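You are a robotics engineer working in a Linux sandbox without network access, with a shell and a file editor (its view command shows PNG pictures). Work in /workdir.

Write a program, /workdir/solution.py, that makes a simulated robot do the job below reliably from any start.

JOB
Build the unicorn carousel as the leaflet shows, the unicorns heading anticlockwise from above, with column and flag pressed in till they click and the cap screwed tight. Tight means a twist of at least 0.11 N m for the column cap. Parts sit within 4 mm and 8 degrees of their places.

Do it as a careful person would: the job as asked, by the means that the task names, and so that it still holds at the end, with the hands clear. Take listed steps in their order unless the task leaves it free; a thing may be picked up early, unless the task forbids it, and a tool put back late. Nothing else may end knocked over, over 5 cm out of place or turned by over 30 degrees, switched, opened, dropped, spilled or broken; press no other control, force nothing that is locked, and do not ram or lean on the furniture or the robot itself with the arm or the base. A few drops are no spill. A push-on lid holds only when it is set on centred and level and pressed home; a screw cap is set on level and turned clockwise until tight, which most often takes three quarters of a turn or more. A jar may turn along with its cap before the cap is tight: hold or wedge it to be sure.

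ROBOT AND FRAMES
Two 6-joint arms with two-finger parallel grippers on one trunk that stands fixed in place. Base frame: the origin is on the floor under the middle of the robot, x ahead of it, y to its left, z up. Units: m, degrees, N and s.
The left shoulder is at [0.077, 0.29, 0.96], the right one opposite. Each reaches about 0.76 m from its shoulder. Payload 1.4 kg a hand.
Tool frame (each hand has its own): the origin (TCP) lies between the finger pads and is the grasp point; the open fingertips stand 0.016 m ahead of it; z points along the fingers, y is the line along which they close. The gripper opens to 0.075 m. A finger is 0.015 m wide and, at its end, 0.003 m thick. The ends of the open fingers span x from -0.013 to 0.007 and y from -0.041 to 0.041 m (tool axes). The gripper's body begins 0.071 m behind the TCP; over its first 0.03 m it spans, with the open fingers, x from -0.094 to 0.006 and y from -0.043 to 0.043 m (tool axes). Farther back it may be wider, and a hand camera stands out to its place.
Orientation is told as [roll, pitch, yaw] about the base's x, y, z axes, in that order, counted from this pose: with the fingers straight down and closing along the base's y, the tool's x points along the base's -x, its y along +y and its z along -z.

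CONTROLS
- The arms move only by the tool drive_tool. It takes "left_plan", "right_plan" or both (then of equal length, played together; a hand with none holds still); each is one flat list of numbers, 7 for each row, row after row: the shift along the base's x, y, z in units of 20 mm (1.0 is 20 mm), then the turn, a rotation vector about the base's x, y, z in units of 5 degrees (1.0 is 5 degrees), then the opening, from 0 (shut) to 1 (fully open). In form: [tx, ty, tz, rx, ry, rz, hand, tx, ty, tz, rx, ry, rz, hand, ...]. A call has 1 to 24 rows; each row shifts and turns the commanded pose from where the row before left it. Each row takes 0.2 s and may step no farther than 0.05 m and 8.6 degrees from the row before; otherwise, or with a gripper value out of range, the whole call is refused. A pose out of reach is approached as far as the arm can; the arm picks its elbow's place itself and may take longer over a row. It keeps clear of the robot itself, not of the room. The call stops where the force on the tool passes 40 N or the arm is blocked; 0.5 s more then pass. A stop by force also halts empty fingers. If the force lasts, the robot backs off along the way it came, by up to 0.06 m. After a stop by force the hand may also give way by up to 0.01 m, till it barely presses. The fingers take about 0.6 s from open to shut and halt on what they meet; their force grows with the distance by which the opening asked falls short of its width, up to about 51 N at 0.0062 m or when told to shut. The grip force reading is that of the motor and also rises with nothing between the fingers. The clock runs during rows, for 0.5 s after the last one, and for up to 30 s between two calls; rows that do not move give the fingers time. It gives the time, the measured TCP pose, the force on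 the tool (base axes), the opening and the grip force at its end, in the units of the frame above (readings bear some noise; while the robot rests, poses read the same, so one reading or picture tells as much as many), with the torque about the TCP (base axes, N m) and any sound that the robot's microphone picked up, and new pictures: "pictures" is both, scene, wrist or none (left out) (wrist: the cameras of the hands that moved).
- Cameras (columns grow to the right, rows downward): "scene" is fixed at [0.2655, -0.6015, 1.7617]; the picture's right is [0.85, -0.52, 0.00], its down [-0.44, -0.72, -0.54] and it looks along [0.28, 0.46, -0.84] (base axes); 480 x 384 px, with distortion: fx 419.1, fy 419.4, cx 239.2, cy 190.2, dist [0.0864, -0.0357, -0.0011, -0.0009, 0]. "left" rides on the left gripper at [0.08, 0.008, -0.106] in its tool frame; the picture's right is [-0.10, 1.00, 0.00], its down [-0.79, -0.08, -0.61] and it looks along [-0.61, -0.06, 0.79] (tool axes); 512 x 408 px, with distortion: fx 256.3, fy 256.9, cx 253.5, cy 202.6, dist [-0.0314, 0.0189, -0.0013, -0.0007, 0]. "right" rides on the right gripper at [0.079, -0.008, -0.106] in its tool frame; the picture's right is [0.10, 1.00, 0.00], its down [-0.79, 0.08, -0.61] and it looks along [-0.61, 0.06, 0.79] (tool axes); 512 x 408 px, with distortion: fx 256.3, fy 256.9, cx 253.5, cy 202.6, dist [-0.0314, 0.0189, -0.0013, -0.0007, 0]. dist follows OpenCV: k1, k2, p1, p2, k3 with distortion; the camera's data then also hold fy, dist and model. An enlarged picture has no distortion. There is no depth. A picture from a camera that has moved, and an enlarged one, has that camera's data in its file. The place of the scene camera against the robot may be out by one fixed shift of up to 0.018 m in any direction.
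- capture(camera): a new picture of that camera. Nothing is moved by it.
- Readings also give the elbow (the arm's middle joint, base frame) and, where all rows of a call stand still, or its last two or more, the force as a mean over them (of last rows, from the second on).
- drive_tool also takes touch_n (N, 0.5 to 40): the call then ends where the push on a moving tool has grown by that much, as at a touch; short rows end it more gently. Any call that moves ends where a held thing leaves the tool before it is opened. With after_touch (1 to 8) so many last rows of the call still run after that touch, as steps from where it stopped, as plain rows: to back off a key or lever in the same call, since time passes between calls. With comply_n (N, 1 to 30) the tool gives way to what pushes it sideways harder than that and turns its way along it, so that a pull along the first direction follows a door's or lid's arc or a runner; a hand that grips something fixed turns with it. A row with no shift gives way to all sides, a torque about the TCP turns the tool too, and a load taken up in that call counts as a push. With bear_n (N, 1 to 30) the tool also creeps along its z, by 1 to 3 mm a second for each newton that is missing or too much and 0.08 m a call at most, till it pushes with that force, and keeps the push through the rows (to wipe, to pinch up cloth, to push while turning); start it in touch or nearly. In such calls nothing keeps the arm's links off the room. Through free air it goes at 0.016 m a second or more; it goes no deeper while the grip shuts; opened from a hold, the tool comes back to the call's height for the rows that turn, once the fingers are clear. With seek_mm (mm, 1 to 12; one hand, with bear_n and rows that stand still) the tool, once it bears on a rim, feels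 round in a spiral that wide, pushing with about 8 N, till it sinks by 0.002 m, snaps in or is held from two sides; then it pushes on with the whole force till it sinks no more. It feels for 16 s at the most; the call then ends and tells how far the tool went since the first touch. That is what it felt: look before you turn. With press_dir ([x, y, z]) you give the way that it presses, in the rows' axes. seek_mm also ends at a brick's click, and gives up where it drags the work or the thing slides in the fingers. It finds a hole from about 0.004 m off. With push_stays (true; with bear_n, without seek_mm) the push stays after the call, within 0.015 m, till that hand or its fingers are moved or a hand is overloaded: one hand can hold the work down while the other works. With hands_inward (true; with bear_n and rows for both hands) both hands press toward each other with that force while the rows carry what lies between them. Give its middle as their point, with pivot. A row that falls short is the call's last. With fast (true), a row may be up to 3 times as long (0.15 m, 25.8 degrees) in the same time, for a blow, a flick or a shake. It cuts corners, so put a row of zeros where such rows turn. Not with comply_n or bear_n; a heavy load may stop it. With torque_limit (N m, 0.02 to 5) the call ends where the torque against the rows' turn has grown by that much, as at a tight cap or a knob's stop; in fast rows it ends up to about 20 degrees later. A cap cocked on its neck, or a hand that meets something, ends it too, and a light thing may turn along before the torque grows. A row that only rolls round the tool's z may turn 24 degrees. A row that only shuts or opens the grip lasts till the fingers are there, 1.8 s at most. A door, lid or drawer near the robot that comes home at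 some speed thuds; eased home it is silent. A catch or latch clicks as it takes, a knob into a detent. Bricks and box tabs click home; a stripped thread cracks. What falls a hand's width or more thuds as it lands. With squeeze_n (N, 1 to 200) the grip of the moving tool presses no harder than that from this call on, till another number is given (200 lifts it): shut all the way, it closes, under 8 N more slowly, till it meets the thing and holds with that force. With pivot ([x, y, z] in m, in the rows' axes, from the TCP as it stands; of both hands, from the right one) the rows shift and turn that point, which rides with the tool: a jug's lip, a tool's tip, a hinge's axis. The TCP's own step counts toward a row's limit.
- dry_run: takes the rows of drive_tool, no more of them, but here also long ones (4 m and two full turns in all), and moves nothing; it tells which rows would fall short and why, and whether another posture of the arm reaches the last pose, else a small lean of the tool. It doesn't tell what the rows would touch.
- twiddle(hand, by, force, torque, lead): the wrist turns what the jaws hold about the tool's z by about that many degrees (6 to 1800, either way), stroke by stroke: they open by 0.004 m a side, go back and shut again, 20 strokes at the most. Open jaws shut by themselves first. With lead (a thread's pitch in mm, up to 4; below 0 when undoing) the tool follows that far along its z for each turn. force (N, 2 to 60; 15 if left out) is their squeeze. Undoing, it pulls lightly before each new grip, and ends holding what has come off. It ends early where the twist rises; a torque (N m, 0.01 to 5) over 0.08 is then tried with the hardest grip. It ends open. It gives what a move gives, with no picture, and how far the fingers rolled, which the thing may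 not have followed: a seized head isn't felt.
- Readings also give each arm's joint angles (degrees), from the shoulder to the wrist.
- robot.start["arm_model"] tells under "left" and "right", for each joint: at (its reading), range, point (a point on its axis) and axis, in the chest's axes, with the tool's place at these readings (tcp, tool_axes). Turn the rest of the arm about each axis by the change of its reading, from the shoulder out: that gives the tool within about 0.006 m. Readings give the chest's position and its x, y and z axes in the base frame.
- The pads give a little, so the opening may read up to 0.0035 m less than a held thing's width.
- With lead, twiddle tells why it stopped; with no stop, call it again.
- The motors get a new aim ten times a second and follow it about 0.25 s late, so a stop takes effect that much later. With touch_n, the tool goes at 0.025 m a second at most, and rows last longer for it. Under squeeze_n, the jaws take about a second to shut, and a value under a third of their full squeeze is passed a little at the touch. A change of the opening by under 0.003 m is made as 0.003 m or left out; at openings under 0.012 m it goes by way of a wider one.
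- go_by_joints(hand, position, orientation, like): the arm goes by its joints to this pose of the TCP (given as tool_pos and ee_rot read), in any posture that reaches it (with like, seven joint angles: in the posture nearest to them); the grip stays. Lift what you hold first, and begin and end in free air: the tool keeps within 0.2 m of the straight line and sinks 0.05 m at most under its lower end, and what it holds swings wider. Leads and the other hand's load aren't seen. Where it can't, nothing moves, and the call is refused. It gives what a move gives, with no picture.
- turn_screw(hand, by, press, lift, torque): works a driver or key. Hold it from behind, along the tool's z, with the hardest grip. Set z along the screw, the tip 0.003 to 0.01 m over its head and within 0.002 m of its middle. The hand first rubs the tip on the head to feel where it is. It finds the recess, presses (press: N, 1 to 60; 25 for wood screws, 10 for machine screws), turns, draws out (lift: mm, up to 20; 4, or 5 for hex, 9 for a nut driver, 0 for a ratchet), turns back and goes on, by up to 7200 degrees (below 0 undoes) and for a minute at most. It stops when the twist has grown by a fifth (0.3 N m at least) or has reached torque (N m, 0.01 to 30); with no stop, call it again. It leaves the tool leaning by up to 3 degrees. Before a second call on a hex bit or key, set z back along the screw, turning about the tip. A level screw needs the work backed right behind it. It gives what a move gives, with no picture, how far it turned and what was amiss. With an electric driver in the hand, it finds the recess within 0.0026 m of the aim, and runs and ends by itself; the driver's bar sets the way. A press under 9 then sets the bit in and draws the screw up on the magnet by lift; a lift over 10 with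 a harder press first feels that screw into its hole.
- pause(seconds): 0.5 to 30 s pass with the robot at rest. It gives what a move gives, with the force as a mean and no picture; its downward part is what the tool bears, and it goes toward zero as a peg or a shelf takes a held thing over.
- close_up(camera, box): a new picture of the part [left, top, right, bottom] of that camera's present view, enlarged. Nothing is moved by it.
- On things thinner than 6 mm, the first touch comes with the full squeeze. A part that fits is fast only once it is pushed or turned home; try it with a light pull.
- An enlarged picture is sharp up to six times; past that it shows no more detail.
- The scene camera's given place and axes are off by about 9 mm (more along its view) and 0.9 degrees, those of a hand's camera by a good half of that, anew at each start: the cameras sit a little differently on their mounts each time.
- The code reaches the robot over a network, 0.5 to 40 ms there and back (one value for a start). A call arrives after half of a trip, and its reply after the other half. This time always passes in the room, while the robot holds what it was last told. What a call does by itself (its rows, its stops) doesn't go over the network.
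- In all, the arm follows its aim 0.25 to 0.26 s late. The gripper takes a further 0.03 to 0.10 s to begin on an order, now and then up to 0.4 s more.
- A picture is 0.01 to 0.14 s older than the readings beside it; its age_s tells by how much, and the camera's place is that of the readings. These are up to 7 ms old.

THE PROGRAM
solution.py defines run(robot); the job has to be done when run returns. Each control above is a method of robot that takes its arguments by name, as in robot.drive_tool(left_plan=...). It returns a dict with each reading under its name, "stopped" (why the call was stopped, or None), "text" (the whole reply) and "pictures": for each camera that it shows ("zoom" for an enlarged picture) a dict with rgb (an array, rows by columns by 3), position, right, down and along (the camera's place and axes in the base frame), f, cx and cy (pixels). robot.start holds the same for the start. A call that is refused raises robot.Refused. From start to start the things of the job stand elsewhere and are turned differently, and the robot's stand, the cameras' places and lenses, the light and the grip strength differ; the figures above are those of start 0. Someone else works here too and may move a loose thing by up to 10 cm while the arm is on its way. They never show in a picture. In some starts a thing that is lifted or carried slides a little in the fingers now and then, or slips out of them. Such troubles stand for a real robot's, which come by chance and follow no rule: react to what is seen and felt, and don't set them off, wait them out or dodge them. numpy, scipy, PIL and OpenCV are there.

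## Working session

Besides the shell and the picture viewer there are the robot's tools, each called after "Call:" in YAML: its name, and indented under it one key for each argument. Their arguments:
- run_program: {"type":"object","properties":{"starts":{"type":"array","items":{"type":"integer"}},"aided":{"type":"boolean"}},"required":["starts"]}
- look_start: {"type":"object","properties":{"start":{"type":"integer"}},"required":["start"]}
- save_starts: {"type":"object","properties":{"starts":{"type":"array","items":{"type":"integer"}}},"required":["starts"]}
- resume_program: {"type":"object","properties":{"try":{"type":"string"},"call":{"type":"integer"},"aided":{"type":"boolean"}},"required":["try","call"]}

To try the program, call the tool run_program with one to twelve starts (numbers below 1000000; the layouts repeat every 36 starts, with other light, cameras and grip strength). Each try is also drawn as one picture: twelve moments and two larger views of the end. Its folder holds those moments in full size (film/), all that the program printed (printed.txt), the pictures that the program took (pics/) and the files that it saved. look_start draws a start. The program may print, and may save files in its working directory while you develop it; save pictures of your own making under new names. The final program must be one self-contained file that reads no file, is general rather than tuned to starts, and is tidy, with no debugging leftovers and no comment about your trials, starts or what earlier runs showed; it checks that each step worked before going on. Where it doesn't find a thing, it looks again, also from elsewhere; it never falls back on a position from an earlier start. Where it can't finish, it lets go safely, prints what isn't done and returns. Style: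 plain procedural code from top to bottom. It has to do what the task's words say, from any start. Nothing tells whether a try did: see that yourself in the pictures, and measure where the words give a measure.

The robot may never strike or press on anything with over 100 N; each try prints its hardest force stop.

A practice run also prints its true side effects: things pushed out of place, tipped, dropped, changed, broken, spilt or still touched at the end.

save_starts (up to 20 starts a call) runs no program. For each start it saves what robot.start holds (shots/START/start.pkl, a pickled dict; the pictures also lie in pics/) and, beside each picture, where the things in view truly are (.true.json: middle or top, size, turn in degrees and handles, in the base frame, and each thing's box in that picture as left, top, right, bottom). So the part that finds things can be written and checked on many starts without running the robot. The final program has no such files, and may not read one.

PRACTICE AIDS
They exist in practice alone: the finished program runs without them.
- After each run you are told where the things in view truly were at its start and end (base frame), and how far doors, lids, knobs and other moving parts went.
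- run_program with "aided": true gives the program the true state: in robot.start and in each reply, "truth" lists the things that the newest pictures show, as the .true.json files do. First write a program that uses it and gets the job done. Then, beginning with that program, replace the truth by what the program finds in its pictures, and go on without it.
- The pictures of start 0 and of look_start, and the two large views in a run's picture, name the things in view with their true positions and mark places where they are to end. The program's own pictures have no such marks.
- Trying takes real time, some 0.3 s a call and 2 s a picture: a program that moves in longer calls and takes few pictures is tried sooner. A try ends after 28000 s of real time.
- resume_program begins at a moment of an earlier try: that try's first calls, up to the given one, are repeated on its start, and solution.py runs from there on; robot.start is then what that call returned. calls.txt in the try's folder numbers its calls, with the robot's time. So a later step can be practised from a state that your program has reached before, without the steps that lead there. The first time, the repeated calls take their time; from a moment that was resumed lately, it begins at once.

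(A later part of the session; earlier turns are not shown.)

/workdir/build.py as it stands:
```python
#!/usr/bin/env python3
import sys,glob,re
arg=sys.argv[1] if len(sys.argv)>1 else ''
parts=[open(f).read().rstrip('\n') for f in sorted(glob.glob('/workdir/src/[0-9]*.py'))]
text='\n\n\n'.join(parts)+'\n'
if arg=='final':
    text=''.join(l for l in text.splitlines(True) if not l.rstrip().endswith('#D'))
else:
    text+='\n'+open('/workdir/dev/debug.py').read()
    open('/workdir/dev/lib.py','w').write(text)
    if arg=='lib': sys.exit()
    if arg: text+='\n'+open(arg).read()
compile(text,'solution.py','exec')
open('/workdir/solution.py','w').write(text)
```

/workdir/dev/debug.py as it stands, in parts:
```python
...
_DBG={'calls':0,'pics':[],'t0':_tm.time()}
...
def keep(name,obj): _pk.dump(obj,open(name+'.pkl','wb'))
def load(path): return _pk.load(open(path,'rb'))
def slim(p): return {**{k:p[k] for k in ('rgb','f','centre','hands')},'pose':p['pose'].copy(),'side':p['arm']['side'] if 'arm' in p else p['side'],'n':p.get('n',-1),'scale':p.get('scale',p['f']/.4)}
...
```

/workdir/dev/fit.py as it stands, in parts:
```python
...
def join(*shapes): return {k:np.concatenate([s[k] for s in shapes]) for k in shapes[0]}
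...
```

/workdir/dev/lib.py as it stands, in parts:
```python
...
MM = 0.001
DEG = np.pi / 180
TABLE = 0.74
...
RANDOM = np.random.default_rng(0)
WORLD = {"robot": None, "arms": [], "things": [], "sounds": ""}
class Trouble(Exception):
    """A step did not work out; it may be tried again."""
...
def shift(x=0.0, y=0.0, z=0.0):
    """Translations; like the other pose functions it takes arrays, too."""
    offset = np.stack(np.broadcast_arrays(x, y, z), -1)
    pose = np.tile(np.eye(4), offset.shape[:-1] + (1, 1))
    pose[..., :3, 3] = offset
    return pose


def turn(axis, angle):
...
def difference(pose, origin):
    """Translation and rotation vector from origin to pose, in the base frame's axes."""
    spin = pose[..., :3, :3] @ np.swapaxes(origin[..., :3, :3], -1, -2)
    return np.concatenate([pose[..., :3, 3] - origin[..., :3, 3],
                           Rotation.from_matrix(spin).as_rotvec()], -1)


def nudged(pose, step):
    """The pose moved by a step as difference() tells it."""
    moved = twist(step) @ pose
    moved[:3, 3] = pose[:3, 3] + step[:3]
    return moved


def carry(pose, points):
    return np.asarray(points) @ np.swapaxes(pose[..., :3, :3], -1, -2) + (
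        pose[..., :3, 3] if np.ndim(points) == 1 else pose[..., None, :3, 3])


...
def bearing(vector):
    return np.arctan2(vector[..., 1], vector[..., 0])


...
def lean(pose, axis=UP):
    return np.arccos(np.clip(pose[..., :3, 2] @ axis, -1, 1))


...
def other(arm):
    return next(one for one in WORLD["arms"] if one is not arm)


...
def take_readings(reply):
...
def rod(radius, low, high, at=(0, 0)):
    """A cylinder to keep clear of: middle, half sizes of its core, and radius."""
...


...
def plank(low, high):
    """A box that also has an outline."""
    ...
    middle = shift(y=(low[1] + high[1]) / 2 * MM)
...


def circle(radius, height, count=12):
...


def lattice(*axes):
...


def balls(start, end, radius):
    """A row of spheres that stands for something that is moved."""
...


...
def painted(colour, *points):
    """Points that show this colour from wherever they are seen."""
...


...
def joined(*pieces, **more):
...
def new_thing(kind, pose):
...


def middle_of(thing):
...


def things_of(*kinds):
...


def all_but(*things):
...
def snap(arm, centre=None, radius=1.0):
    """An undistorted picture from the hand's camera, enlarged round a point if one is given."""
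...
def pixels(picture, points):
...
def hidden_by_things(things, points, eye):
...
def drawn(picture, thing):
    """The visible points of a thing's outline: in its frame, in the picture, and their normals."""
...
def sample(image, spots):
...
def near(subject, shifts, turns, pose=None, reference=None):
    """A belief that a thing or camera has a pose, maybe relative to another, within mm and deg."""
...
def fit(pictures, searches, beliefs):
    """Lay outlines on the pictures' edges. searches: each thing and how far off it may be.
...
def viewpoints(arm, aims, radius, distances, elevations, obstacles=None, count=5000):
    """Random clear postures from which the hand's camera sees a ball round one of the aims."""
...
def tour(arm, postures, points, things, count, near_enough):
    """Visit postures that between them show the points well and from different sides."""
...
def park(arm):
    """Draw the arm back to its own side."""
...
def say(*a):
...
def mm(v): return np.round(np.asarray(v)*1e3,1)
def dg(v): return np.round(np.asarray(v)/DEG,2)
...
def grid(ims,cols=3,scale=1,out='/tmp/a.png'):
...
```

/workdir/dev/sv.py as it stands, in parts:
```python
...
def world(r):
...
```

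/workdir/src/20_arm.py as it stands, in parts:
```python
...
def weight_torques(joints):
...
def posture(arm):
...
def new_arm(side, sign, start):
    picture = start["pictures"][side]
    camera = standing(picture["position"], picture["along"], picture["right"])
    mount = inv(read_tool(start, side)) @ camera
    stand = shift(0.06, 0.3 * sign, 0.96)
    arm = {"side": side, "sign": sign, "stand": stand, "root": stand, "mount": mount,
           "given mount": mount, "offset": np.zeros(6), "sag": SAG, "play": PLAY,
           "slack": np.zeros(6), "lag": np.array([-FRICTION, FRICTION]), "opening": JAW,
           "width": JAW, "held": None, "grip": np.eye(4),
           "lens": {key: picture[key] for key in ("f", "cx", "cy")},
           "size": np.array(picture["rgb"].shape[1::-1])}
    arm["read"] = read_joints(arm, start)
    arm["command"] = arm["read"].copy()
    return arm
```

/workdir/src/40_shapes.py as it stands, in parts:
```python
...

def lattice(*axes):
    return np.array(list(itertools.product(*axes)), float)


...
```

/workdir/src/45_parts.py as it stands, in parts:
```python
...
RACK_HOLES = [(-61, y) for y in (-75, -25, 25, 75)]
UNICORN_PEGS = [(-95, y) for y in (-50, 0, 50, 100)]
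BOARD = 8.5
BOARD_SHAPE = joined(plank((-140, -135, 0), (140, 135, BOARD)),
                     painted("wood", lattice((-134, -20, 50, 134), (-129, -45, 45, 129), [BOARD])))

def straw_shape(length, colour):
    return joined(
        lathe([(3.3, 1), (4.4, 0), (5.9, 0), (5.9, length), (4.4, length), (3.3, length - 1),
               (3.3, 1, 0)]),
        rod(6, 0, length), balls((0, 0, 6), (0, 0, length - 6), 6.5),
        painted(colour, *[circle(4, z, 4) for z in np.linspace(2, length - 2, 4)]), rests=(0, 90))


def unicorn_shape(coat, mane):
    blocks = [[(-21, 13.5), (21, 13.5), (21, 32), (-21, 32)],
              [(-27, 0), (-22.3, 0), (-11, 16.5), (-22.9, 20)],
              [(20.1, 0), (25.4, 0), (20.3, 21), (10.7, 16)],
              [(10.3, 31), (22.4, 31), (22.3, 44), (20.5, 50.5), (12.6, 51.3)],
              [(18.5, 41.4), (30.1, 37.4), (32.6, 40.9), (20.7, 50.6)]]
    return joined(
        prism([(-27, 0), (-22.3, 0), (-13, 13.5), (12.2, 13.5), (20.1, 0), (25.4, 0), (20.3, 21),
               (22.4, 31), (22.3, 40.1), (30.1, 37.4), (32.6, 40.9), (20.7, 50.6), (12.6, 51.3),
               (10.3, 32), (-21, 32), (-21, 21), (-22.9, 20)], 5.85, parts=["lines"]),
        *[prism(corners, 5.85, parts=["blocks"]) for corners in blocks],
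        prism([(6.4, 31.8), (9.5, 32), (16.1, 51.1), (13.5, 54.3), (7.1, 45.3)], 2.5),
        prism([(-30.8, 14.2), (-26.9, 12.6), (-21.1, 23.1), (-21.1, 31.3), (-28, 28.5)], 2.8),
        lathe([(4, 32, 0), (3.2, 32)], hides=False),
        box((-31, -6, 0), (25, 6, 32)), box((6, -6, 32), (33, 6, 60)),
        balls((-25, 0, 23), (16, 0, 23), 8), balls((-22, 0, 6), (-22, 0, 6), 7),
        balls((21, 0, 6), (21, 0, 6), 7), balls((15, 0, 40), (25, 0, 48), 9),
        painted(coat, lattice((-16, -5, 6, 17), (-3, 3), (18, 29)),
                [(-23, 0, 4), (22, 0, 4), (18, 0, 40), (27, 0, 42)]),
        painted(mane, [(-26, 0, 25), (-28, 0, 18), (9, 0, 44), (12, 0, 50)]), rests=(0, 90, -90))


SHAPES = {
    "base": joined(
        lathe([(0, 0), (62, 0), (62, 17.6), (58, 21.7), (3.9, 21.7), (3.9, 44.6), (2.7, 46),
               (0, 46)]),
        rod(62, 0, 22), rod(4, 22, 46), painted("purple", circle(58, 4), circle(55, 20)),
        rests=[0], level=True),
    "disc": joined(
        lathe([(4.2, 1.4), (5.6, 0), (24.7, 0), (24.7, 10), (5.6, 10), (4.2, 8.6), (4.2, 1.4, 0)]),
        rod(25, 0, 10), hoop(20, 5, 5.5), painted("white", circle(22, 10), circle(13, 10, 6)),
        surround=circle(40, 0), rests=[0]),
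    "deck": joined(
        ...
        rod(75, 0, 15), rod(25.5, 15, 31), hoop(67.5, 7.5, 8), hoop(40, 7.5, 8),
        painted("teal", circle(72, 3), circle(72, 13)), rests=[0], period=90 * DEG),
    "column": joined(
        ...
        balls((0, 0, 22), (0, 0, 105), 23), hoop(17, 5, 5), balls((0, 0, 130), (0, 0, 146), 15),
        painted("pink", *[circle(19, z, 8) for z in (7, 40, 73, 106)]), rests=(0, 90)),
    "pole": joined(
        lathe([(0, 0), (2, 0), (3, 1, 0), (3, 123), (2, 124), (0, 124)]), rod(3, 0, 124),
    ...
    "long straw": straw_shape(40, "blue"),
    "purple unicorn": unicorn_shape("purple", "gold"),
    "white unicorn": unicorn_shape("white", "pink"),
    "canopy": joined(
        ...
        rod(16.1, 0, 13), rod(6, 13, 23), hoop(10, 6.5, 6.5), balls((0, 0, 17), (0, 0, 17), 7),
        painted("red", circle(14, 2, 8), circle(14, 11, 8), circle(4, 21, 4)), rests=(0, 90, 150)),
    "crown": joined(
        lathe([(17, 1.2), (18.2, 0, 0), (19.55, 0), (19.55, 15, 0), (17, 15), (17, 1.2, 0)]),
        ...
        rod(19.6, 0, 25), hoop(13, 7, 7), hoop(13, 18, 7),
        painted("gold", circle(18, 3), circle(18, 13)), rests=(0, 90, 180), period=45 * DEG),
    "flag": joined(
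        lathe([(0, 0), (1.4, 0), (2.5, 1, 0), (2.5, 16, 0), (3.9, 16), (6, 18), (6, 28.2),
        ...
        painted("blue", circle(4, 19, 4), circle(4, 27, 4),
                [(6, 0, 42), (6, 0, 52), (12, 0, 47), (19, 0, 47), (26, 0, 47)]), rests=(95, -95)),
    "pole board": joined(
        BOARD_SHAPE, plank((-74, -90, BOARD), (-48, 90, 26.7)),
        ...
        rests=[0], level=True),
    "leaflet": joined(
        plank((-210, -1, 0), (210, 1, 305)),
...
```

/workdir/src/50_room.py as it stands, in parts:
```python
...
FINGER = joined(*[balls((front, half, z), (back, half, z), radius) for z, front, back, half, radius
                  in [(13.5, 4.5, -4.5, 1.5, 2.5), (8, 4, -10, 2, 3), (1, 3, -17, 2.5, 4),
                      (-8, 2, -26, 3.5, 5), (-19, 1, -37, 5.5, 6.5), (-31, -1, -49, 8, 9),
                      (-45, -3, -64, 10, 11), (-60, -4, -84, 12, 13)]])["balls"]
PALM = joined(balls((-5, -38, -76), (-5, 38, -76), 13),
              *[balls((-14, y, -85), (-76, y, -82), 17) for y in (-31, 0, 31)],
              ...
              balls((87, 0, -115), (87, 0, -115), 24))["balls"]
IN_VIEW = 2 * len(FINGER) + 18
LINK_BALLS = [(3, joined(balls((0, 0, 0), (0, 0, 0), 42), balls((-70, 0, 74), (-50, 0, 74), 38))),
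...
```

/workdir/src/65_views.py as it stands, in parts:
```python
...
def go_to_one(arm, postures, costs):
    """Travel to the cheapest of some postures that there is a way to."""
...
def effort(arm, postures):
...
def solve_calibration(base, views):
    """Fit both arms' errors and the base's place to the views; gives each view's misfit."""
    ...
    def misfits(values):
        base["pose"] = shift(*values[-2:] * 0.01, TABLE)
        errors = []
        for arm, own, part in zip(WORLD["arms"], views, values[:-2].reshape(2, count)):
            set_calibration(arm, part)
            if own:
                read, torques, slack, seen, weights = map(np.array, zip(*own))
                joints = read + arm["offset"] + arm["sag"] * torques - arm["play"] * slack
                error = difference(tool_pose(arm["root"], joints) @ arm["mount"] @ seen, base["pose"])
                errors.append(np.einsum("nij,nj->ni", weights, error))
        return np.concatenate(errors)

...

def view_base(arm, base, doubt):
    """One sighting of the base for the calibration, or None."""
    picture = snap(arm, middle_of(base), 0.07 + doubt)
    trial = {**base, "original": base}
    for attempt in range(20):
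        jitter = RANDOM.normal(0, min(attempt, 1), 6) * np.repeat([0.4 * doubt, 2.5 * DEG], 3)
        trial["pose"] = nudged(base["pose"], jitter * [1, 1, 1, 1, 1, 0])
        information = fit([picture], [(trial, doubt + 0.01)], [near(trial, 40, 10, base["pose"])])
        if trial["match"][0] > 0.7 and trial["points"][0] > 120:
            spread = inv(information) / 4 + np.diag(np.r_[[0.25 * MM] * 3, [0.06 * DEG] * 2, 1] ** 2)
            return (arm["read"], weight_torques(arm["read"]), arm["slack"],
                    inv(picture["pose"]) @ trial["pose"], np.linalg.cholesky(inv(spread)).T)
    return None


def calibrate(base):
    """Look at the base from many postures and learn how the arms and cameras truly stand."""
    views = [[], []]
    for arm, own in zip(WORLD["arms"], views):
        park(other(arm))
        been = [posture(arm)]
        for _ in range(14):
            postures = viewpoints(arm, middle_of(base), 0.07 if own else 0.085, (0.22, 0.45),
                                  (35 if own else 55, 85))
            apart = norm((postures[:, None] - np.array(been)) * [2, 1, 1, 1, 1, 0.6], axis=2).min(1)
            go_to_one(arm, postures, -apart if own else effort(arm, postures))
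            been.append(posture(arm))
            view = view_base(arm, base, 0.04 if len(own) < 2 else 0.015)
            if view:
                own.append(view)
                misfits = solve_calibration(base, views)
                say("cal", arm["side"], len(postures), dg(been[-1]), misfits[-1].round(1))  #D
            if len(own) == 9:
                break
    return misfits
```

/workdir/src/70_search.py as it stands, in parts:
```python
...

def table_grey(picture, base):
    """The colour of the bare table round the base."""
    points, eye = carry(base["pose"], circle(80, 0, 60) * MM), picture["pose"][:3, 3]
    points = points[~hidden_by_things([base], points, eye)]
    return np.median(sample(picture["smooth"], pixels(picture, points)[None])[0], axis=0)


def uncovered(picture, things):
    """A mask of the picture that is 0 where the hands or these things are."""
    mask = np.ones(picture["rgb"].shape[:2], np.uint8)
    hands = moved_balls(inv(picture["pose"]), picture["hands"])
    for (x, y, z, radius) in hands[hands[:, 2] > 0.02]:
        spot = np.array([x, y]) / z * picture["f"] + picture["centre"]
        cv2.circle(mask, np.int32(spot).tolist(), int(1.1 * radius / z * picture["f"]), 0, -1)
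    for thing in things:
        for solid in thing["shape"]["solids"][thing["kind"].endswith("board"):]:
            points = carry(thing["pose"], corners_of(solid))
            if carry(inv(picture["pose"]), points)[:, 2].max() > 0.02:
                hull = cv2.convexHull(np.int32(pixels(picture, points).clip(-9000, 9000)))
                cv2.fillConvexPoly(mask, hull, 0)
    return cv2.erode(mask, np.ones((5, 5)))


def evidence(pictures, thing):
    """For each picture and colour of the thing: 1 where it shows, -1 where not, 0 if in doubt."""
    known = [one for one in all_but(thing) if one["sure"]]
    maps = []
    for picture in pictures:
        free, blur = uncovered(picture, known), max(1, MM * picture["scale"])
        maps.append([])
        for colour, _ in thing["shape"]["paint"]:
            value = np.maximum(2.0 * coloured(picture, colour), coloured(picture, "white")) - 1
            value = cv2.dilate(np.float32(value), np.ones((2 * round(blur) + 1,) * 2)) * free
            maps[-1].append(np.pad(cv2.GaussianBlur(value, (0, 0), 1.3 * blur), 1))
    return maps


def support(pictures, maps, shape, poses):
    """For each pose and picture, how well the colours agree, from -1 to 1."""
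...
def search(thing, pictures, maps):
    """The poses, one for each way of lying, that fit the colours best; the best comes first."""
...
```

View /tmp/a.png

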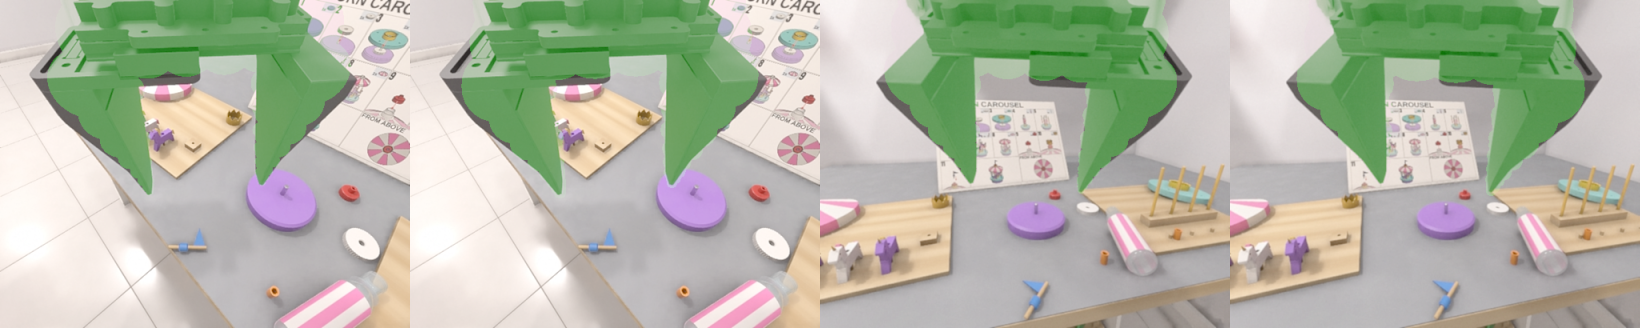

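```bash
cd /workdir; python3 - <<'E'
p='/workdir/src/50_room.py';s=open(p).read()
s=s.replace('''(-60, -4, -84, 12, 13)]])["balls"]''','''(-60, -4, -84, 12, 13)]],
                balls((3, 9, -26), (3, 22, -63), 5.5))["balls"]''').replace("balls((-5, -38, -76), (-5, 38, -76), 13)","balls((-6, -38, -73), (-6, 38, -73), 14)").replace("2 * len(FINGER) + 18","2 * len(FINGER) + 17")
open(p,'w').write(s)
p='/workdir/src/45_parts.py';s=open(p).read()
a=s.index('BOARD_SHAPE =');b=s.index('def straw_shape')
s=s[:a]+'SLAB = plank((-140, -135, 0), (140, 135, BOARD))\n\n\n'+s[b:]
a=s.index('    "pole board"');b=s.index('    "leaflet"')
s=s[:a]+'''    "board": joined(
        SLAB, painted("wood", lattice((-132, -45, 45, 132), (-130, -45, 45, 130), [BOARD])),
        rests=[0], level=True),
    "pole board": joined(
        SLAB, plank((-74, -90, BOARD), (-48, 90, 26.7)),
        *[rod(3, BOARD, 17, (-111, y)) for _, y in RACK_HOLES],
        painted("gold", [(x, y, z) for x, y in RACK_HOLES for z in (35, 60, 85, 110)]), level=True),
    "unicorn board": joined(
        SLAB, plank((-68, -113, BOARD), (-42, -87, 20)),
        *[rod(3, BOARD, 30, peg) for peg in UNICORN_PEGS],
        painted("purple", [(x + along, y, 34) for x, y in UNICORN_PEGS for along in (-15, 0, 15)]),
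        level=True),
'''+s[b:]
s=s.replace('''        painted(coat, lattice((-16, -5, 6, 17), (-3, 3), (18, 29)),
                [(-23, 0, 4), (22, 0, 4), (18, 0, 40), (27, 0, 42)]),
        painted(mane, [(-26, 0, 25), (-28, 0, 18), (9, 0, 44), (12, 0, 50)]), rests=(0, 90, -90))''','''        *paints, rests=(0, 90, -90))''').replace("def unicorn_shape(coat, mane):","def unicorn_shape(*paints):")
s=s.replace('unicorn_shape("purple", "gold")','unicorn_shape(painted("purple", COAT))').replace('unicorn_shape("white", "pink")','unicorn_shape(painted("pink", HAIR), painted("white", COAT))')
s=s.replace("SLAB = ",'''COAT = np.r_[lattice((-16, -5, 6, 17), (-3, 3), (18, 29)), [(-23, 0, 4), (22, 0, 4), (27, 0, 42)]]
HAIR = [(-26, 0, 25), (-28, 0, 18), (9, 0, 44), (12, 0, 50)]
SLAB = ''')
s=s.replace('''(26, 0, 47)]), rests=(95, -95)),''','''(26, 0, 47)]),
        painted("wood", lattice([0], [0], (3, 8, 13, 34, 45, 55))), rests=(95, -95)),''')
s=s.replace('rests=(0, 90, 180), period=45 * DEG),','rests=(0, 90, 180), yaws=(0, 11, 22, 34)),').replace(', rests=[0], period=90 * DEG),',', rests=[0]),')
s=s.replace('''for z in (7, 40, 73, 106)]), rests=(0, 90)),''','''for z in (7, 40, 73, 106)]),
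        rests=(0, 90), yaws=(0, 180)),''').replace('''circle(4, 21, 4)), rests=(0, 90, 150)),''','''circle(4, 21, 4)),
        rests=(0, 90, 150), yaws=(0, 180)),''')
s=s.replace('''        painted("gold", circle(18, 3), circle(18, 13)), rests=(0, 90, 180), yaws=(0, 11, 22, 34)),''','''        painted("gold", circle(18, 3), circle(18, 13)),
        rests=(0, 90, 180), yaws=(0, 11, 22, 34, 180)),''')
s=s.replace("        rests=[0], level=True),\n    \"pole board\"","        rests=[0], yaws=(0, 90), level=True),\n    \"pole board\"")
open(p,'w').write(s)
p='/workdir/src/70_search.py';s=open(p).read()
s=s.replace('def uncovered(picture, things):','def uncovered(picture, things, boards):').replace('''[thing["kind"].endswith("board"):]''','''[thing["kind"].endswith("board") and not boards:]''')
s=s.replace('def evidence(pictures, thing):','def evidence(pictures, thing, decoys=()):').replace('''if one["sure"]]
    maps''','''if one["sure"]] + list(decoys)
    maps''').replace('''        free, blur = uncovered(picture, known), max(1, MM * picture["scale"])''','''        free = uncovered(picture, known, thing["kind"] == "board")
        blur = max(1, MM * picture["scale"])''')
s+='''

def variants(thing, pose):
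    """The pose turned in the ways that the thing's colours cannot tell apart."""
    centre = shift(*carry(pose, thing["shape"]["paint"][0][1].mean(0)))
    return [centre @ turn(Z, yaw * DEG) @ inv(centre) @ pose
            for yaw in thing["shape"].get("yaws", [0])]


def refine(thing, pictures, guesses, doubt=4 * MM, enough=1.0):
    """Fit the outline from each guess and keep the best; gives the share of it that fits."""
    spread = ((20, 20, 1), (0.3, 0.3, 10)) if thing["shape"].get("level") else (15, 10)
    cameras, best = [picture["pose"] for picture in pictures], (-1, thing["pose"])
    for guess in guesses:
        thing["pose"] = guess
        fit(pictures, [(thing, doubt)],
            [near(thing, *spread)] + [near(picture, 0.8, 0.15) for picture in pictures])
        share = thing["match"] @ thing["points"] / (thing["points"].sum() + 10)
        best = max(best, (share, thing["pose"]), key=lambda pair: pair[0])
        for picture, camera in zip(pictures, cameras):
            picture["pose"] = camera
        if share > enough:
            break
    thing["pose"] = best[1]
    return best[0]


def recognise(thing, pictures):
    """Find a thing's exact pose in close pictures; tells whether it is there."""
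    maps, before = evidence(pictures, thing), thing["pose"]
    share = refine(thing, pictures, [before]) if thing["sure"] else 0
    for _ in range(2):
        if share < 0.72:
            guesses = [variant for pose in search(thing, pictures, maps)
                       for variant in variants(thing, pose)]
            share = refine(thing, pictures, guesses + [thing["pose"]])
    colours = support(pictures, maps, thing["shape"], thing["pose"][None]).mean()
    say("recognise", thing["kind"], f"share {share:.2f} colours {colours:.2f}", mm(middle_of(thing)), f"lean {lean(thing['pose']) / DEG:.1f} moved {norm(difference(thing['pose'], before)[:3]) / MM:.1f}")  #D
    thing["sure"] = share > 0.5 and colours > 0.1
    if not thing["sure"]:
        thing["pose"] = before
    return thing["sure"]


def nearer_arm(point):
    return min(WORLD["arms"], key=lambda arm: norm(arm["stand"][:3, 3] - point))


def inspect(thing, arm=None, margin=0.015):
    """Look at a thing from two sides; tells whether it is there."""
    centre, radius = middle_of(thing), thing["shape"]["radius"]
    arm = arm or nearer_arm(centre)
    park(other(arm))
    corners = thing["shape"]["corners"]
    points = centre + 0.8 * (carry(thing["pose"], RANDOM.choice(corners, 24)) - centre)
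    postures = viewpoints(arm, centre, radius + margin, (0.17 + radius, 0.36 + radius), (25, 85))
    pictures = [snap(arm, centre, radius + margin)
                for _ in tour(arm, postures, points, all_but(thing), 2, 0.3 + radius)]
    return recognise(thing, pictures)


def survey(arms, xs, ys, count):
    """Pictures of a part of the table; each arm takes those of its own side."""
    pictures = []
    for arm in arms:
        park(other(arm))
        points = lattice(xs, ys, [TABLE + 0.01])
        points = points[(points[:, 1] * arm["sign"] > -0.1) | (len(arms) == 1)]
        postures = viewpoints(arm, points, 0.1, (0.3, 0.5), (35, 90))
        pictures += [snap(arm) for _ in tour(arm, postures, points, WORLD["things"], count, 0.42)]
    return pictures


def survey_table():
    return survey(WORLD["arms"], np.arange(0.2, 0.86, 0.06), np.arange(-0.66, 0.67, 0.06), 7)


def spot(thing, pictures):
    """Look closely at the likeliest places of a thing in these pictures, till it is found."""
    decoys = []
    for _ in range(3):
        for pose in search(thing, pictures, evidence(pictures, thing, decoys))[:1]:
            thing.update(pose=pose, sure=False)
            if inspect(thing):
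                return True
            decoys.append(dict(thing))
    return False


def locate(thing, arm=None):
    """Make sure of where a loose thing is: where it was, else near by, else anywhere."""
    if inspect(thing, arm):
        return
    centre, offsets = middle_of(thing), np.arange(-0.15, 0.16, 0.05)
    if not (spot(thing, survey([nearer_arm(centre)], centre[0] + offsets, centre[1] + offsets, 3))
            or spot(thing, survey_table())):
        raise Trouble(f"the {thing['kind']} is not to be found")


def best_pictures(pictures, thing, count=5):
    return sorted(pictures, key=lambda picture: -len(drawn(picture, thing)[0]))[:count]


def find_furniture(pictures):
    """The leaflet and the two boards, with the poles and unicorns that stand on them."""
    for kind in ("leaflet", "board", "board"):
        thing = new_thing(kind, np.eye(4))
        for pose in search(thing, pictures, evidence(pictures, thing)):
            thing["pose"] = pose
            share = refine(thing, best_pictures(pictures, thing), variants(thing, pose), 0.012)
            say(kind, f"{share:.2f}", mm(middle_of(thing)))  #D
            thing["sure"] = share > 0.4
        if not thing["sure"]:
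            raise Trouble(f"the {kind} is not to be found")
    for kind in ("unicorn board", "pole board"):
        shape = SHAPES[kind]
        maps = evidence(pictures, {"kind": kind, "shape": shape})
        options = [(board, board["pose"] @ turn(Z, 90 * DEG * k))
                   for board in things_of("board") for k in range(4)]
        scores = (support(pictures, maps, shape, np.array([pose for _, pose in options])))
        board, pose = options[scores.sum(1).argmax()]
        board.update(kind=kind, shape=shape, pose=pose)
        share = refine(board, best_pictures(pictures, board), [pose], 0.006)
        say(kind, f"{share:.2f}", scores.sum(1), dg(bearing(board["pose"][:3, 0])))  #D
    rack, stable = things_of("pole board")[0]["pose"], things_of("unicorn board")[0]["pose"]
    poses = np.array([stable @ shift(x * MM, y * MM, BOARD * MM) @ turn(Z, np.pi)
                      for x, y in UNICORN_PEGS])
    probe = {"kind": "purple unicorn", "shape": SHAPES["purple unicorn"]}
    purple = support(pictures, evidence(pictures, probe), probe["shape"], poses).sum(1)
    say("purple", purple)  #D
    for pose, score in zip(poses, purple):
        kind = "purple unicorn" if score > np.median(purple) else "white unicorn"
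        new_thing(kind, pose)["sure"] = True
    for x, y in RACK_HOLES:
        new_thing("pole", rack @ shift(x * MM, y * MM, BOARD * MM))["sure"] = True


LOOSE = ["deck", "canopy", "column", "disc", "cap", "crown", "flag"] + ["long straw", "short straw"] * 2
'''
open(p,'w').write(s)
E
./build.py lib; cat > /tmp/v.py <<'E'
from sv import *
import time,sys,os
if os.path.exists('log.txt'): os.remove('log.txt')
for r in ('014_start0','014_start3','017_start1','017_start2'):
    S=world(r);out=[];t0=time.time()
    find_furniture(S)
    for kind in LOOSE:
        t=new_thing(kind,np.eye(4));c=search(t,S,evidence(S,t));t['pose']=c[0];t['sure']=True
        m=middle_of(t)*1e3;out.append(f"{kind[:7]} {m[0]:.0f},{m[1]:.0f} {t['scores'][0]:.1f}")
    print(r,round(time.time()-t0),'; '.join(out))
print(open('log.txt').read())
E
./py /tmp/v.py | cut -c1-330
```

```text
014_start0 8 deck 727,-447 3.7; canopy 679,369 1.7; column 410,-180 1.6; disc 670,-230 4.3; cap 409,147 3.7; crown 500,378 0.2; flag 584,181 3.4; long st 555,-201 3.8; short s 568,-491 1.9; long st 420,-122 2.5; short s 389,-393 1.4
014_start3 7 deck 486,-425 3.8; canopy 483,371 1.3; column 255,-240 0.7; disc 674,144 1.4; cap 482,225 4.9; crown 516,-48 3.5; flag 216,434 1.4; long st 265,-59 2.7; short s 319,-241 1.7; long st 212,-225 1.3; short s 225,-173 1.5
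017_start1 6 deck 643,-438 3.4; canopy 653,461 1.8; column 505,-145 2.3; disc 609,-133 6.5; cap 694,-81 5.6; crown 692,217 3.1; flag 407,63 2.5; long st 504,-465 3.8; short s 442,-71 4.2; long st 391,-315 2.7; short s 241,421 0.6
017_start2 7 deck 573,-423 4.1; canopy 567,377 1.9; column 530,-161 1.7; disc 327,-323 3.8; cap 745,245 1.2; crown 618,37 1.0; flag 339,-67 3.2; long st 446,-155 2.7; short s 280,-121 4.5; long st 428,-301 0.2; short s 333,-195 1.4
[0|0] leaflet 0.95 [849.1 -59.6 873.7]
[0|0] board 0.79 [603.7 234.2 744. ]
[0|0] board 0.78 [ 599.4 -356.8  743.8]
[0|0] unicorn board 0.80 [-5.48 -1.23  1.53 -6.61 -4.75 -4.7  -2.88 -2.28] 4.52
[0|0] pole board 0.77 [-3.95 -4.05  1.68 -2.89] 0.57
[0|0] purple [ 3.26 -1.56  3.17 -1.27]
[0|0] leaflet 0.79 [696.3 -50.2 875.3]
[0|0] board 0.85 [405.8 252.1 743.4]
[0|0] board 0.46 [ 378.6 -348.9  745.1]
[0|0] unicorn board 0.86 [ 1.38 -6.77 -5.44 -1.46 -1.56 -2.42 -3.67 -4.73] -2.99
[0|0] pole board 0.61 [-1.55 -2.6  -4.05 -3.25] 0.42
[0|0] purple [ 3.04 -2.    3.1  -0.8 ]
[0|0] leaflet 0.89 [875.6  36.4 876.7]
[0|0] board 0.80 [593.  317.4 743.9]
[0|0] board 0.51 [ 499.8 -299.3  743.5]
[0|0] unicorn board 0.80 [-5.27 -2.64  1.95 -6.76 -4.48 -4.39 -3.82 -5.31] 5.83
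[0|0] pole board 0.40 [-3.1  -3.45 -3.16 -2.6 ] -90.58
[0|0] purple [ 3.39 -0.85  1.27 -0.55]
[0|0] leaflet 0.84 [751.5 -79.3 873.2]
[0|0] board 0.75 [475.9 244.4 743.2]
[0|0] board 0.78 [ 472.  -375.3  743.9]
[0|0] unicorn board 0.75 [-4.19 -2.54  0.87 -4.9  -5.58 -6.11 -3.56 -5.08] -0.64
[0|0] pole board 0.78 [-4.59 -3.93 -1.04 -3.73] 2.26
[0|0] purple [ 1.88 -0.94  0.71 -1.27]
```

```bash
cd /workdir; python3 - <<'E'
p='/workdir/src/45_parts.py';s=open(p).read()
s=s.replace('''        SLAB, painted("wood", lattice((-132, -45, 45, 132), (-130, -45, 45, 130), [BOARD])),
        rests''','''        SLAB, painted("wood", square(128, BOARD)), surround=square(152, 0),
        rests''')
open(p,'w').write(s)
p='/workdir/src/40_shapes.py';s=open(p).read()
s=s.replace('''def lattice(''','''def square(half, height):
    points = circle(1, 0, 32)
    return points * half / abs(points).max(1, keepdims=True) + [0, 0, height]


def lattice(''')
open(p,'w').write(s)
p='/workdir/src/70_search.py';s=open(p).read()
a=s.index('def find_furniture');b=s.index('    for kind in ("unicorn board", "pole board")')
s=s[:a]+'''def find_large(kind, pictures):
    """Something large enough to be fitted in the survey's own pictures."""
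    thing = new_thing(kind, np.eye(4))
    maps = evidence(pictures, thing)
    for needed in (0.7, 0.65, 0.6, 0.55, 0.5):
        for pose in search(thing, pictures, maps):
            thing["pose"] = pose
            share = refine(thing, best_pictures(pictures, thing), variants(thing, pose), 0.012)
            say(kind, f"{share:.2f}", mm(middle_of(thing)))  #D
            if share > needed:
                thing["sure"] = True
                return
    raise Trouble(f"the {kind} is not to be found")


def find_small(kind, pictures):
    thing = new_thing(kind, np.eye(4))
    for _ in range(2):
        if spot(thing, pictures):
            return
        pictures += survey_table()
    raise Trouble(f"the {kind} is not to be found")


def stock_boards(pictures):
    """Tell the two boards apart and put in the poles and unicorns that stand on them."""
'''+s[b:]
s=s.replace('''        scores = (support(pictures, maps, shape, np.array([pose for _, pose in options])))''','''        scores = support(pictures, maps, shape, np.array([pose for _, pose in options]))''')
s=s[:s.index('LOOSE =')]+'''def find_base():
    """Find the base by its colour and calibrate the arms on it."""
    for arm in WORLD["arms"]:
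        park(arm)
    base = new_thing("base", np.eye(4))
    points = lattice(np.arange(0.3, 0.7, 0.06), np.arange(-0.18, 0.2, 0.06), [TABLE])
    for arm in WORLD["arms"] * 2:
        park(other(arm))
        postures = viewpoints(arm, points.mean(0), 0.13, (0.36, 0.5), (50, 90))
        pictures = [snap(arm) for _ in tour(arm, postures, points, WORLD["things"], 2, 0.42)]
        for pose in search(base, pictures, evidence(pictures, base)):
            base["pose"] = pose
            if calibrate(base):
                base["sure"] = True
                return
    raise Trouble("the base is not to be found")


def take_stock():
    """Find everything on the table, keeping high above it until it is known."""
    new_thing("room", np.eye(4))
    unknown = new_thing("unknown", np.eye(4))
    find_base()
    pictures = survey_table()
    WORLD["tiles"] = pictures  #D
    find_large("leaflet", pictures)
    for kind in ("deck", "canopy", "column"):
        find_small(kind, pictures)
    find_large("board", pictures)
    find_large("board", pictures)
    stock_boards(pictures)
    for kind in ["disc", "cap", "crown", "flag"] + ["long straw", "short straw"] * 2:
        find_small(kind, pictures)
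    WORLD["things"] = all_but(unknown)
'''
open(p,'w').write(s)
p='/workdir/src/65_views.py';s=open(p).read()
a=s.index('def view_base')
s=s[:a]+'''def view_base(arm, base, doubt):
    """One sighting of the base for the calibration, or None."""
    picture = snap(arm, middle_of(base), 0.07 + doubt)
    trial = {**base, "original": base}
    for attempt in range(20):
        jitter = RANDOM.normal(0, min(attempt, 1), 6) * np.repeat([0.4 * doubt, 2.5 * DEG], 3)
        trial["pose"] = nudged(base["pose"], jitter * [1, 1, 1, 1, 1, 0])
        information = fit([picture], [(trial, doubt + 0.01)], [near(trial, 40, 10, base["pose"])])
        if trial["match"][0] > 0.7 and trial["points"][0] > 120:
            spread = inv(information) / 4 + np.diag(np.r_[[0.25 * MM] * 3, [0.06 * DEG] * 2, 1] ** 2)
            return (arm["read"], weight_torques(arm["read"]), arm["slack"],
                    inv(picture["pose"]) @ trial["pose"], np.linalg.cholesky(inv(spread)).T,
                    table_grey(picture, trial))
    return None


def table_grey(picture, base):
    """The colour of the bare table round the base."""
    points, eye = carry(base["pose"], circle(80, 0, 60) * MM), picture["pose"][:3, 3]
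    points = points[~hidden_by_things([base], points, eye)]
    return np.median(sample(picture["smooth"], pixels(picture, points)[None])[0], axis=0)


def calibrate(base):
    """Look at the base from many postures and learn how the arms and cameras truly stand."""
    views = [[], []]
    for arm, own in zip(WORLD["arms"], views):
        park(other(arm))
        been, missed = [posture(arm)], 0
        while len(own) < 9:
            postures = viewpoints(arm, middle_of(base), 0.07 if own else 0.085, (0.22, 0.45),
                                  (35 if own else 55, 85))
            apart = norm((postures[:, None] - np.array(been)) * [2, 1, 1, 1, 1, 0.6], axis=2).min(1)
            go_to_one(arm, postures, -apart if own else effort(arm, postures))
            been.append(posture(arm))
            view = view_base(arm, base, 0.04 if len(own) < 2 else 0.015)
            missed += view is None
            if missed > 2 + len(own):
                return False
            if view:
                own.append(view)
                misfits = solve_calibration(base, views)
        arm["grey"] = np.median([view[-1] for view in own], axis=0)
        say("cal", arm["side"], missed, misfits.round(1), arm["grey"])  #D
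    return misfits.max() < 10
'''
s=s.replace("read, torques, slack, seen, weights = map","read, torques, slack, seen, weights, _ = map")
open(p,'w').write(s)
p='/workdir/src/70_search.py';s=open(p).read()
a=s.index('def table_grey');b=s.index('def uncovered');s=s[:a]+s[b:]
open(p,'w').write(s)
p='/workdir/src/20_arm.py';s=open(p).read()
s=s.replace('''"held": None, "grip": np.eye(4),''','''"held": None, "grip": np.eye(4), "grey": np.full(3, 125, np.float32),''')
open(p,'w').write(s)
E
cat >> dev/debug.py <<'E'
def begin(robot):
    WORLD['robot']=robot;WORLD['arms']=[new_arm('left',1,robot.start),new_arm('right',-1,robot.start)];take_readings(robot.start)
def save_world(name):
    keep(name,dict(arms=WORLD['arms'],things=WORLD['things'],extra={k:v for k,v in WORLD.items() if k not in ('robot','arms','things','reply','tiles','calibration')}));say('saved',name)
def load_world(path,robot=None):
    D=load(path);WORLD.update(D['extra']);WORLD['arms']=D['arms'];WORLD['things']=D['things']
    for t in D['things']: t['shape']=SHAPES[t['kind']]
    if robot: WORLD['robot']=robot;take_readings(robot.start)
E
cat > dev/t_survey.py <<'E'
def run(robot):
    begin(robot);t0=_tm.time();_DBG['draw']=1
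    try: take_stock()
    except Trouble as e: print('TROUBLE',e)
    print('t',round(_tm.time()-t0));save_world('world')
    if 'tiles' in WORLD: keep('survey',dict(pics=[slim(p) for p in WORLD['tiles']],base=things_of('base')[0]['pose'],arms=WORLD['arms']))
E
./build.py dev/t_survey.py
```

```text
(no output)
```

Call:
run_program:
  starts: [0,3]

```text
start 0: the program ran to its end; ended at 692 s after 278 calls; force stops 0; side effects: none; picture: runs/018_start0/film.png
truly, at the start (base frame, m): carousel base middle [0.592, -0.027, 0.763], turned -73.0 degrees; bearing disc middle [0.679, -0.226, 0.754], turned -39.0 degrees; carousel deck middle [0.736, -0.44, 0.764], turned -144.0 degrees; carousel pole middle [0.544, -0.281, 0.811], turned -89.0 degrees; long straw middle [0.427, -0.12, 0.76], turned -94.0 degrees; foam unicorn middle [0.502, 0.33, 0.779], turned -175.0 degrees; carousel pole middle [0.545, -0.331, 0.811], turned -89.0 degrees; short straw middle [0.4, -0.39, 0.749], turned -148.0 degrees; foam unicorn middle [0.507, 0.28, 0.779], turned -175.0 degrees; carousel pole middle [0.546, -0.381, 0.811], turned -89.0 degrees; long straw middle [0.564, -0.197, 0.745], turned -1.0 degrees; foam unicorn middle [0.511, 0.23, 0.779], turned -175.0 degrees; carousel pole middle [0.547, -0.431, 0.811], turned -89.0 degrees; short straw middle [0.572, -0.488, 0.758], turned -89.0 degrees; foam unicorn middle [0.516, 0.18, 0.779], turned -175.0 degrees; striped canopy middle [0.682, 0.376, 0.775], turned -94.0 degrees
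truly, at the end (base frame, m): carousel base middle [0.592, -0.027, 0.763], turned -73.0 degrees; bearing disc middle [0.679, -0.226, 0.754], turned -39.0 degrees; carousel deck middle [0.736, -0.44, 0.764], turned -144.0 degrees; carousel pole middle [0.544, -0.281, 0.811], turned -89.0 degrees; long straw middle [0.427, -0.12, 0.76], turned -94.0 degrees; foam unicorn middle [0.502, 0.33, 0.779], turned -175.0 degrees; carousel pole middle [0.545, -0.331, 0.811], turned -89.0 degrees; short straw middle [0.4, -0.39, 0.749], turned -148.0 degrees; foam unicorn middle [0.507, 0.28, 0.779], turned -175.0 degrees; carousel pole middle [0.546, -0.381, 0.811], turned -89.0 degrees; long straw middle [0.564, -0.197, 0.745], turned -1.0 degrees; foam unicorn middle [0.511, 0.23, 0.779], turned -175.0 degrees; carousel pole middle [0.547, -0.431, 0.811], turned -89.0 degrees; short straw middle [0.572, -0.488, 0.758], turned -89.0 degrees; foam unicorn middle [0.516, 0.18, 0.779], turned -175.0 degrees; striped canopy middle [0.682, 0.376, 0.775], turned -94.0 degrees
TROUBLE the crown is not to be found
t 268

start 3: the program ran to its end; ended at 612 s after 256 calls; force stops 0; side effects: none; picture: runs/018_start3/film.png
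truly, at the start (base frame, m): carousel base middle [0.374, -0.037, 0.763], turned -76.0 degrees; bearing disc middle [0.309, -0.551, 0.745], turned -172.0 degrees; carousel deck middle [0.487, -0.426, 0.764], turned 2.0 degrees; carousel pole middle [0.327, -0.277, 0.811], turned -90.0 degrees; long straw middle [0.274, -0.059, 0.76], turned 171.0 degrees; foam unicorn middle [0.326, 0.357, 0.779], turned 177.0 degrees; carousel pole middle [0.327, -0.327, 0.811], turned -90.0 degrees; short straw middle [0.326, -0.244, 0.758], turned -45.0 degrees; foam unicorn middle [0.323, 0.307, 0.779], turned 177.0 degrees; carousel pole middle [0.327, -0.377, 0.811], turned -90.0 degrees; foam unicorn middle [0.32, 0.257, 0.779], turned 177.0 degrees; carousel pole middle [0.327, -0.427, 0.811], turned -90.0 degrees; short straw middle [0.233, -0.171, 0.749], turned -19.0 degrees; foam unicorn middle [0.317, 0.207, 0.779], turned 177.0 degrees; striped canopy middle [0.495, 0.37, 0.776], turned -32.0 degrees; roof crown middle [0.524, -0.05, 0.752], turned -165.0 degrees
truly, at the end (base frame, m): carousel base middle [0.374, -0.037, 0.763], turned -76.0 degrees; bearing disc middle [0.309, -0.551, 0.745], turned -172.0 degrees; carousel deck middle [0.487, -0.426, 0.764], turned 2.0 degrees; long straw middle [0.274, -0.059, 0.76], turned 171.0 degrees; foam unicorn middle [0.326, 0.357, 0.779], turned 177.0 degrees; foam unicorn middle [0.323, 0.307, 0.779], turned 177.0 degrees; foam unicorn middle [0.32, 0.257, 0.779], turned 177.0 degrees; carousel pole middle [0.327, -0.427, 0.811], turned -90.0 degrees; short straw middle [0.233, -0.171, 0.749], turned -19.0 degrees; foam unicorn middle [0.317, 0.207, 0.779], turned 177.0 degrees; striped canopy middle [0.495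, 0.37, 0.776], turned -32.0 degrees; roof crown middle [0.524, -0.05, 0.752], turned -165.0 degrees; striped column middle [0.267, -0.24, 0.77], turned 130.0 degrees; column cap middle [0.494, 0.224, 0.76], turned 89.0 degrees; roof flag middle [0.227, 0.434, 0.745], turned -121.0 degrees; carousel second parts board middle [0.39, -0.35, 0.753], turned -90.0 degrees
TROUBLE the cap is not to be found
t 239
```

```bash
cd /workdir; cat runs/018_start0/log.txt runs/018_start3/log.txt | cut -c1-130
```

```text
[28|64] cal left 0 [0.6 0.9 1.  1.3 0.8 0.8 1.3 0.6 1.1] [105.42 106.05 108.36]
[51|121] cal right 0 [0.6 0.9 1.  1.3 0.8 0.8 1.3 0.6 1.1 1.1 1.5 0.9 1.7 0.5 1.  1.1 1.6 3. ] [112.82 113.91 116.15]
[90|214] leaflet 0.94 [854.2 -57.  873.3]
[95|225] recognise deck share 0.80 colours 0.97 [ 727.9 -444.7  765.3] lean 0.1 moved 5.6
[101|241] recognise canopy share 0.85 colours 0.60 [679.5 372.  775. ] lean 4.8 moved 2.1
[108|261] recognise column share 0.79 colours 0.56 [ 442.  -143.8  761.5] lean 90.6 moved 3.1
[108|261] board 0.82 [ 600.8 -356.8  744.1]
[108|261] board 0.91 [603.5 235.1 743.6]
[108|261] unicorn board 0.89 [-1.3  -4.61 -5.51 -5.55  1.69 -4.3  -2.92 -1.38] 4.75
[108|261] pole board 0.68 [-2.   -3.51 -2.09 -3.65] -179.26
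[108|261] purple [ 2.16 -1.03  2.92 -0.97]
[113|277] recognise disc share 0.55 colours 0.91 [ 672.  -230.1  755.3] lean 0.8 moved 2.8
[121|301] recognise cap share 0.88 colours 0.07 [409.6 148.2 751.1] lean 0.1 moved 1.7
[127|317] recognise cap share 0.56 colours -0.02 [592.2 750.4 756. ] lean 18.7 moved 82.3
[131|326] recognise cap share 0.14 colours -0.01 [554.8 708.7 751.1] lean 147.2 moved 7.1
[171|411] recognise cap share 0.74 colours 0.77 [409.  148.3 751. ] lean 0.3 moved 1.6
[176|423] recognise crown share 0.33 colours 0.48 [496.2 376.5 750.4] lean 168.8 moved 17.6
[181|442] recognise crown share 0.03 colours -0.00 [ 669.3 -441.   757.7] lean 177.2 moved 7.9
[185|453] recognise crown share 0.06 colours 0.00 [ 676.5 -419.5  766.1] lean 99.3 moved 9.3
[230|565] recognise crown share 0.45 colours 0.52 [495.9 378.1 757.6] lean 12.2 moved 1.9
[235|583] recognise crown share 0.06 colours 0.00 [ 672.8 -413.7  757.7] lean 170.1 moved 6.7
[240|594] recognise crown share 0.47 colours 0.00 [ 570.  -404.1  759.6] lean 86.4 moved 91.2
[278|692] saved world
[26|56] cal left 0 [2.4 2.2 2.1 1.6 2.4 2.3 1.6 0.6 2.5] [127.53 119.85 120.72]
[46|103] cal right 0 [2.4 2.2 2.1 1.6 2.3 2.3 1.6 0.7 2.5 2.  1.4 1.7 1.1 1.4 2.2 1.4 1.5 1.2] [108.76 110.33 116.29]
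[84|196] leaflet 0.95 [700.  -50.4 873.1]
[89|207] recognise deck share 0.81 colours 1.00 [ 484.2 -423.4  764.3] lean 0.1 moved 2.7
[94|220] recognise canopy share 0.85 colours 0.50 [485.1 372.7 775.8] lean 5.7 moved 1.7
[100|238] recognise column share 0.82 colours 0.49 [ 260.6 -240.5  769.6] lean 90.9 moved 115.0
[100|238] board 0.88 [407.4 253.9 743.3]
[100|238] board 0.87 [ 386.9 -348.5  743.3]
[100|238] unicorn board 0.88 [-3.94 -0.95  1.06 -4.4  -1.54 -5.3  -3.85 -2.83] -2.82
[100|238] pole board 0.84 [-1.65 -3.15  2.25 -2.22] 0.53
[100|238] purple [ 2.75 -1.52  2.73 -1.89]
[105|251] recognise disc share 0.48 colours 1.00 [ 307.5 -549.5  743.6] lean 0.8 moved 1.9
[111|267] recognise disc share 0.04 colours -0.67 [379.7 429.4 753.3] lean 11.1 moved 6.7
[115|275] recognise disc share 0.15 colours 0.70 [757.7 144.3 743. ] lean 20.3 moved 14.1
[159|379] recognise disc share 0.72 colours 0.98 [ 307.8 -550.1  747.1] lean 0.5 moved 1.7
[166|399] recognise cap share 0.44 colours 0.90 [485.9 226.8 763.3] lean 11.7 moved 11.8
[170|410] recognise cap share 0.26 colours -0.34 [391.8 722.6 759.5] lean 145.0 moved 10.7
[174|420] recognise cap share 0.19 colours 0.17 [496.4 777.3 751.6] lean 0.8 moved 27.8
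[213|517] recognise cap share 0.40 colours 0.51 [486.6 227.1 762.6] lean 13.3 moved 12.3
[217|526] recognise cap share 0.08 colours -0.00 [477.5 790.2 748.9] lean 4.0 moved 5.9
[221|534] recognise cap share 0.08 colours -0.30 [397.2 735.3 750.9] lean 141.9 moved 4.3
[256|612] saved world
```

```bash
cd /workdir; cat > dev/fits.py <<'E'
import sys,glob,cv2,numpy as np,os
from lib import grid
# usage: fits.py cols scale run:n,n,... (n = call number; takes the last fit picture at or before n; n* takes the last two)
ims=[]
for a in sys.argv[3:]:
    r,ns=a.split(':');d=glob.glob(f'/workdir/runs/{r}*')[0];F=sorted(glob.glob(d+'/fit/*.jpg'));N=[int(os.path.basename(f)[:4]) for f in F]
    for n in ns.split(','):
        k=max(i for i,x in enumerate(N) if x<=int(n.rstrip('*')))
        ims+=[cv2.imread(f)[:,:,::-1] for f in F[k-n.count('*'):k+1]]
grid(ims,int(sys.argv[1]),float(sys.argv[2]))
E
./py fits.py 4 .8 018_start0:121*,176*,230*,113* 018_start3:105*,166*
```

```text
(no output)
```

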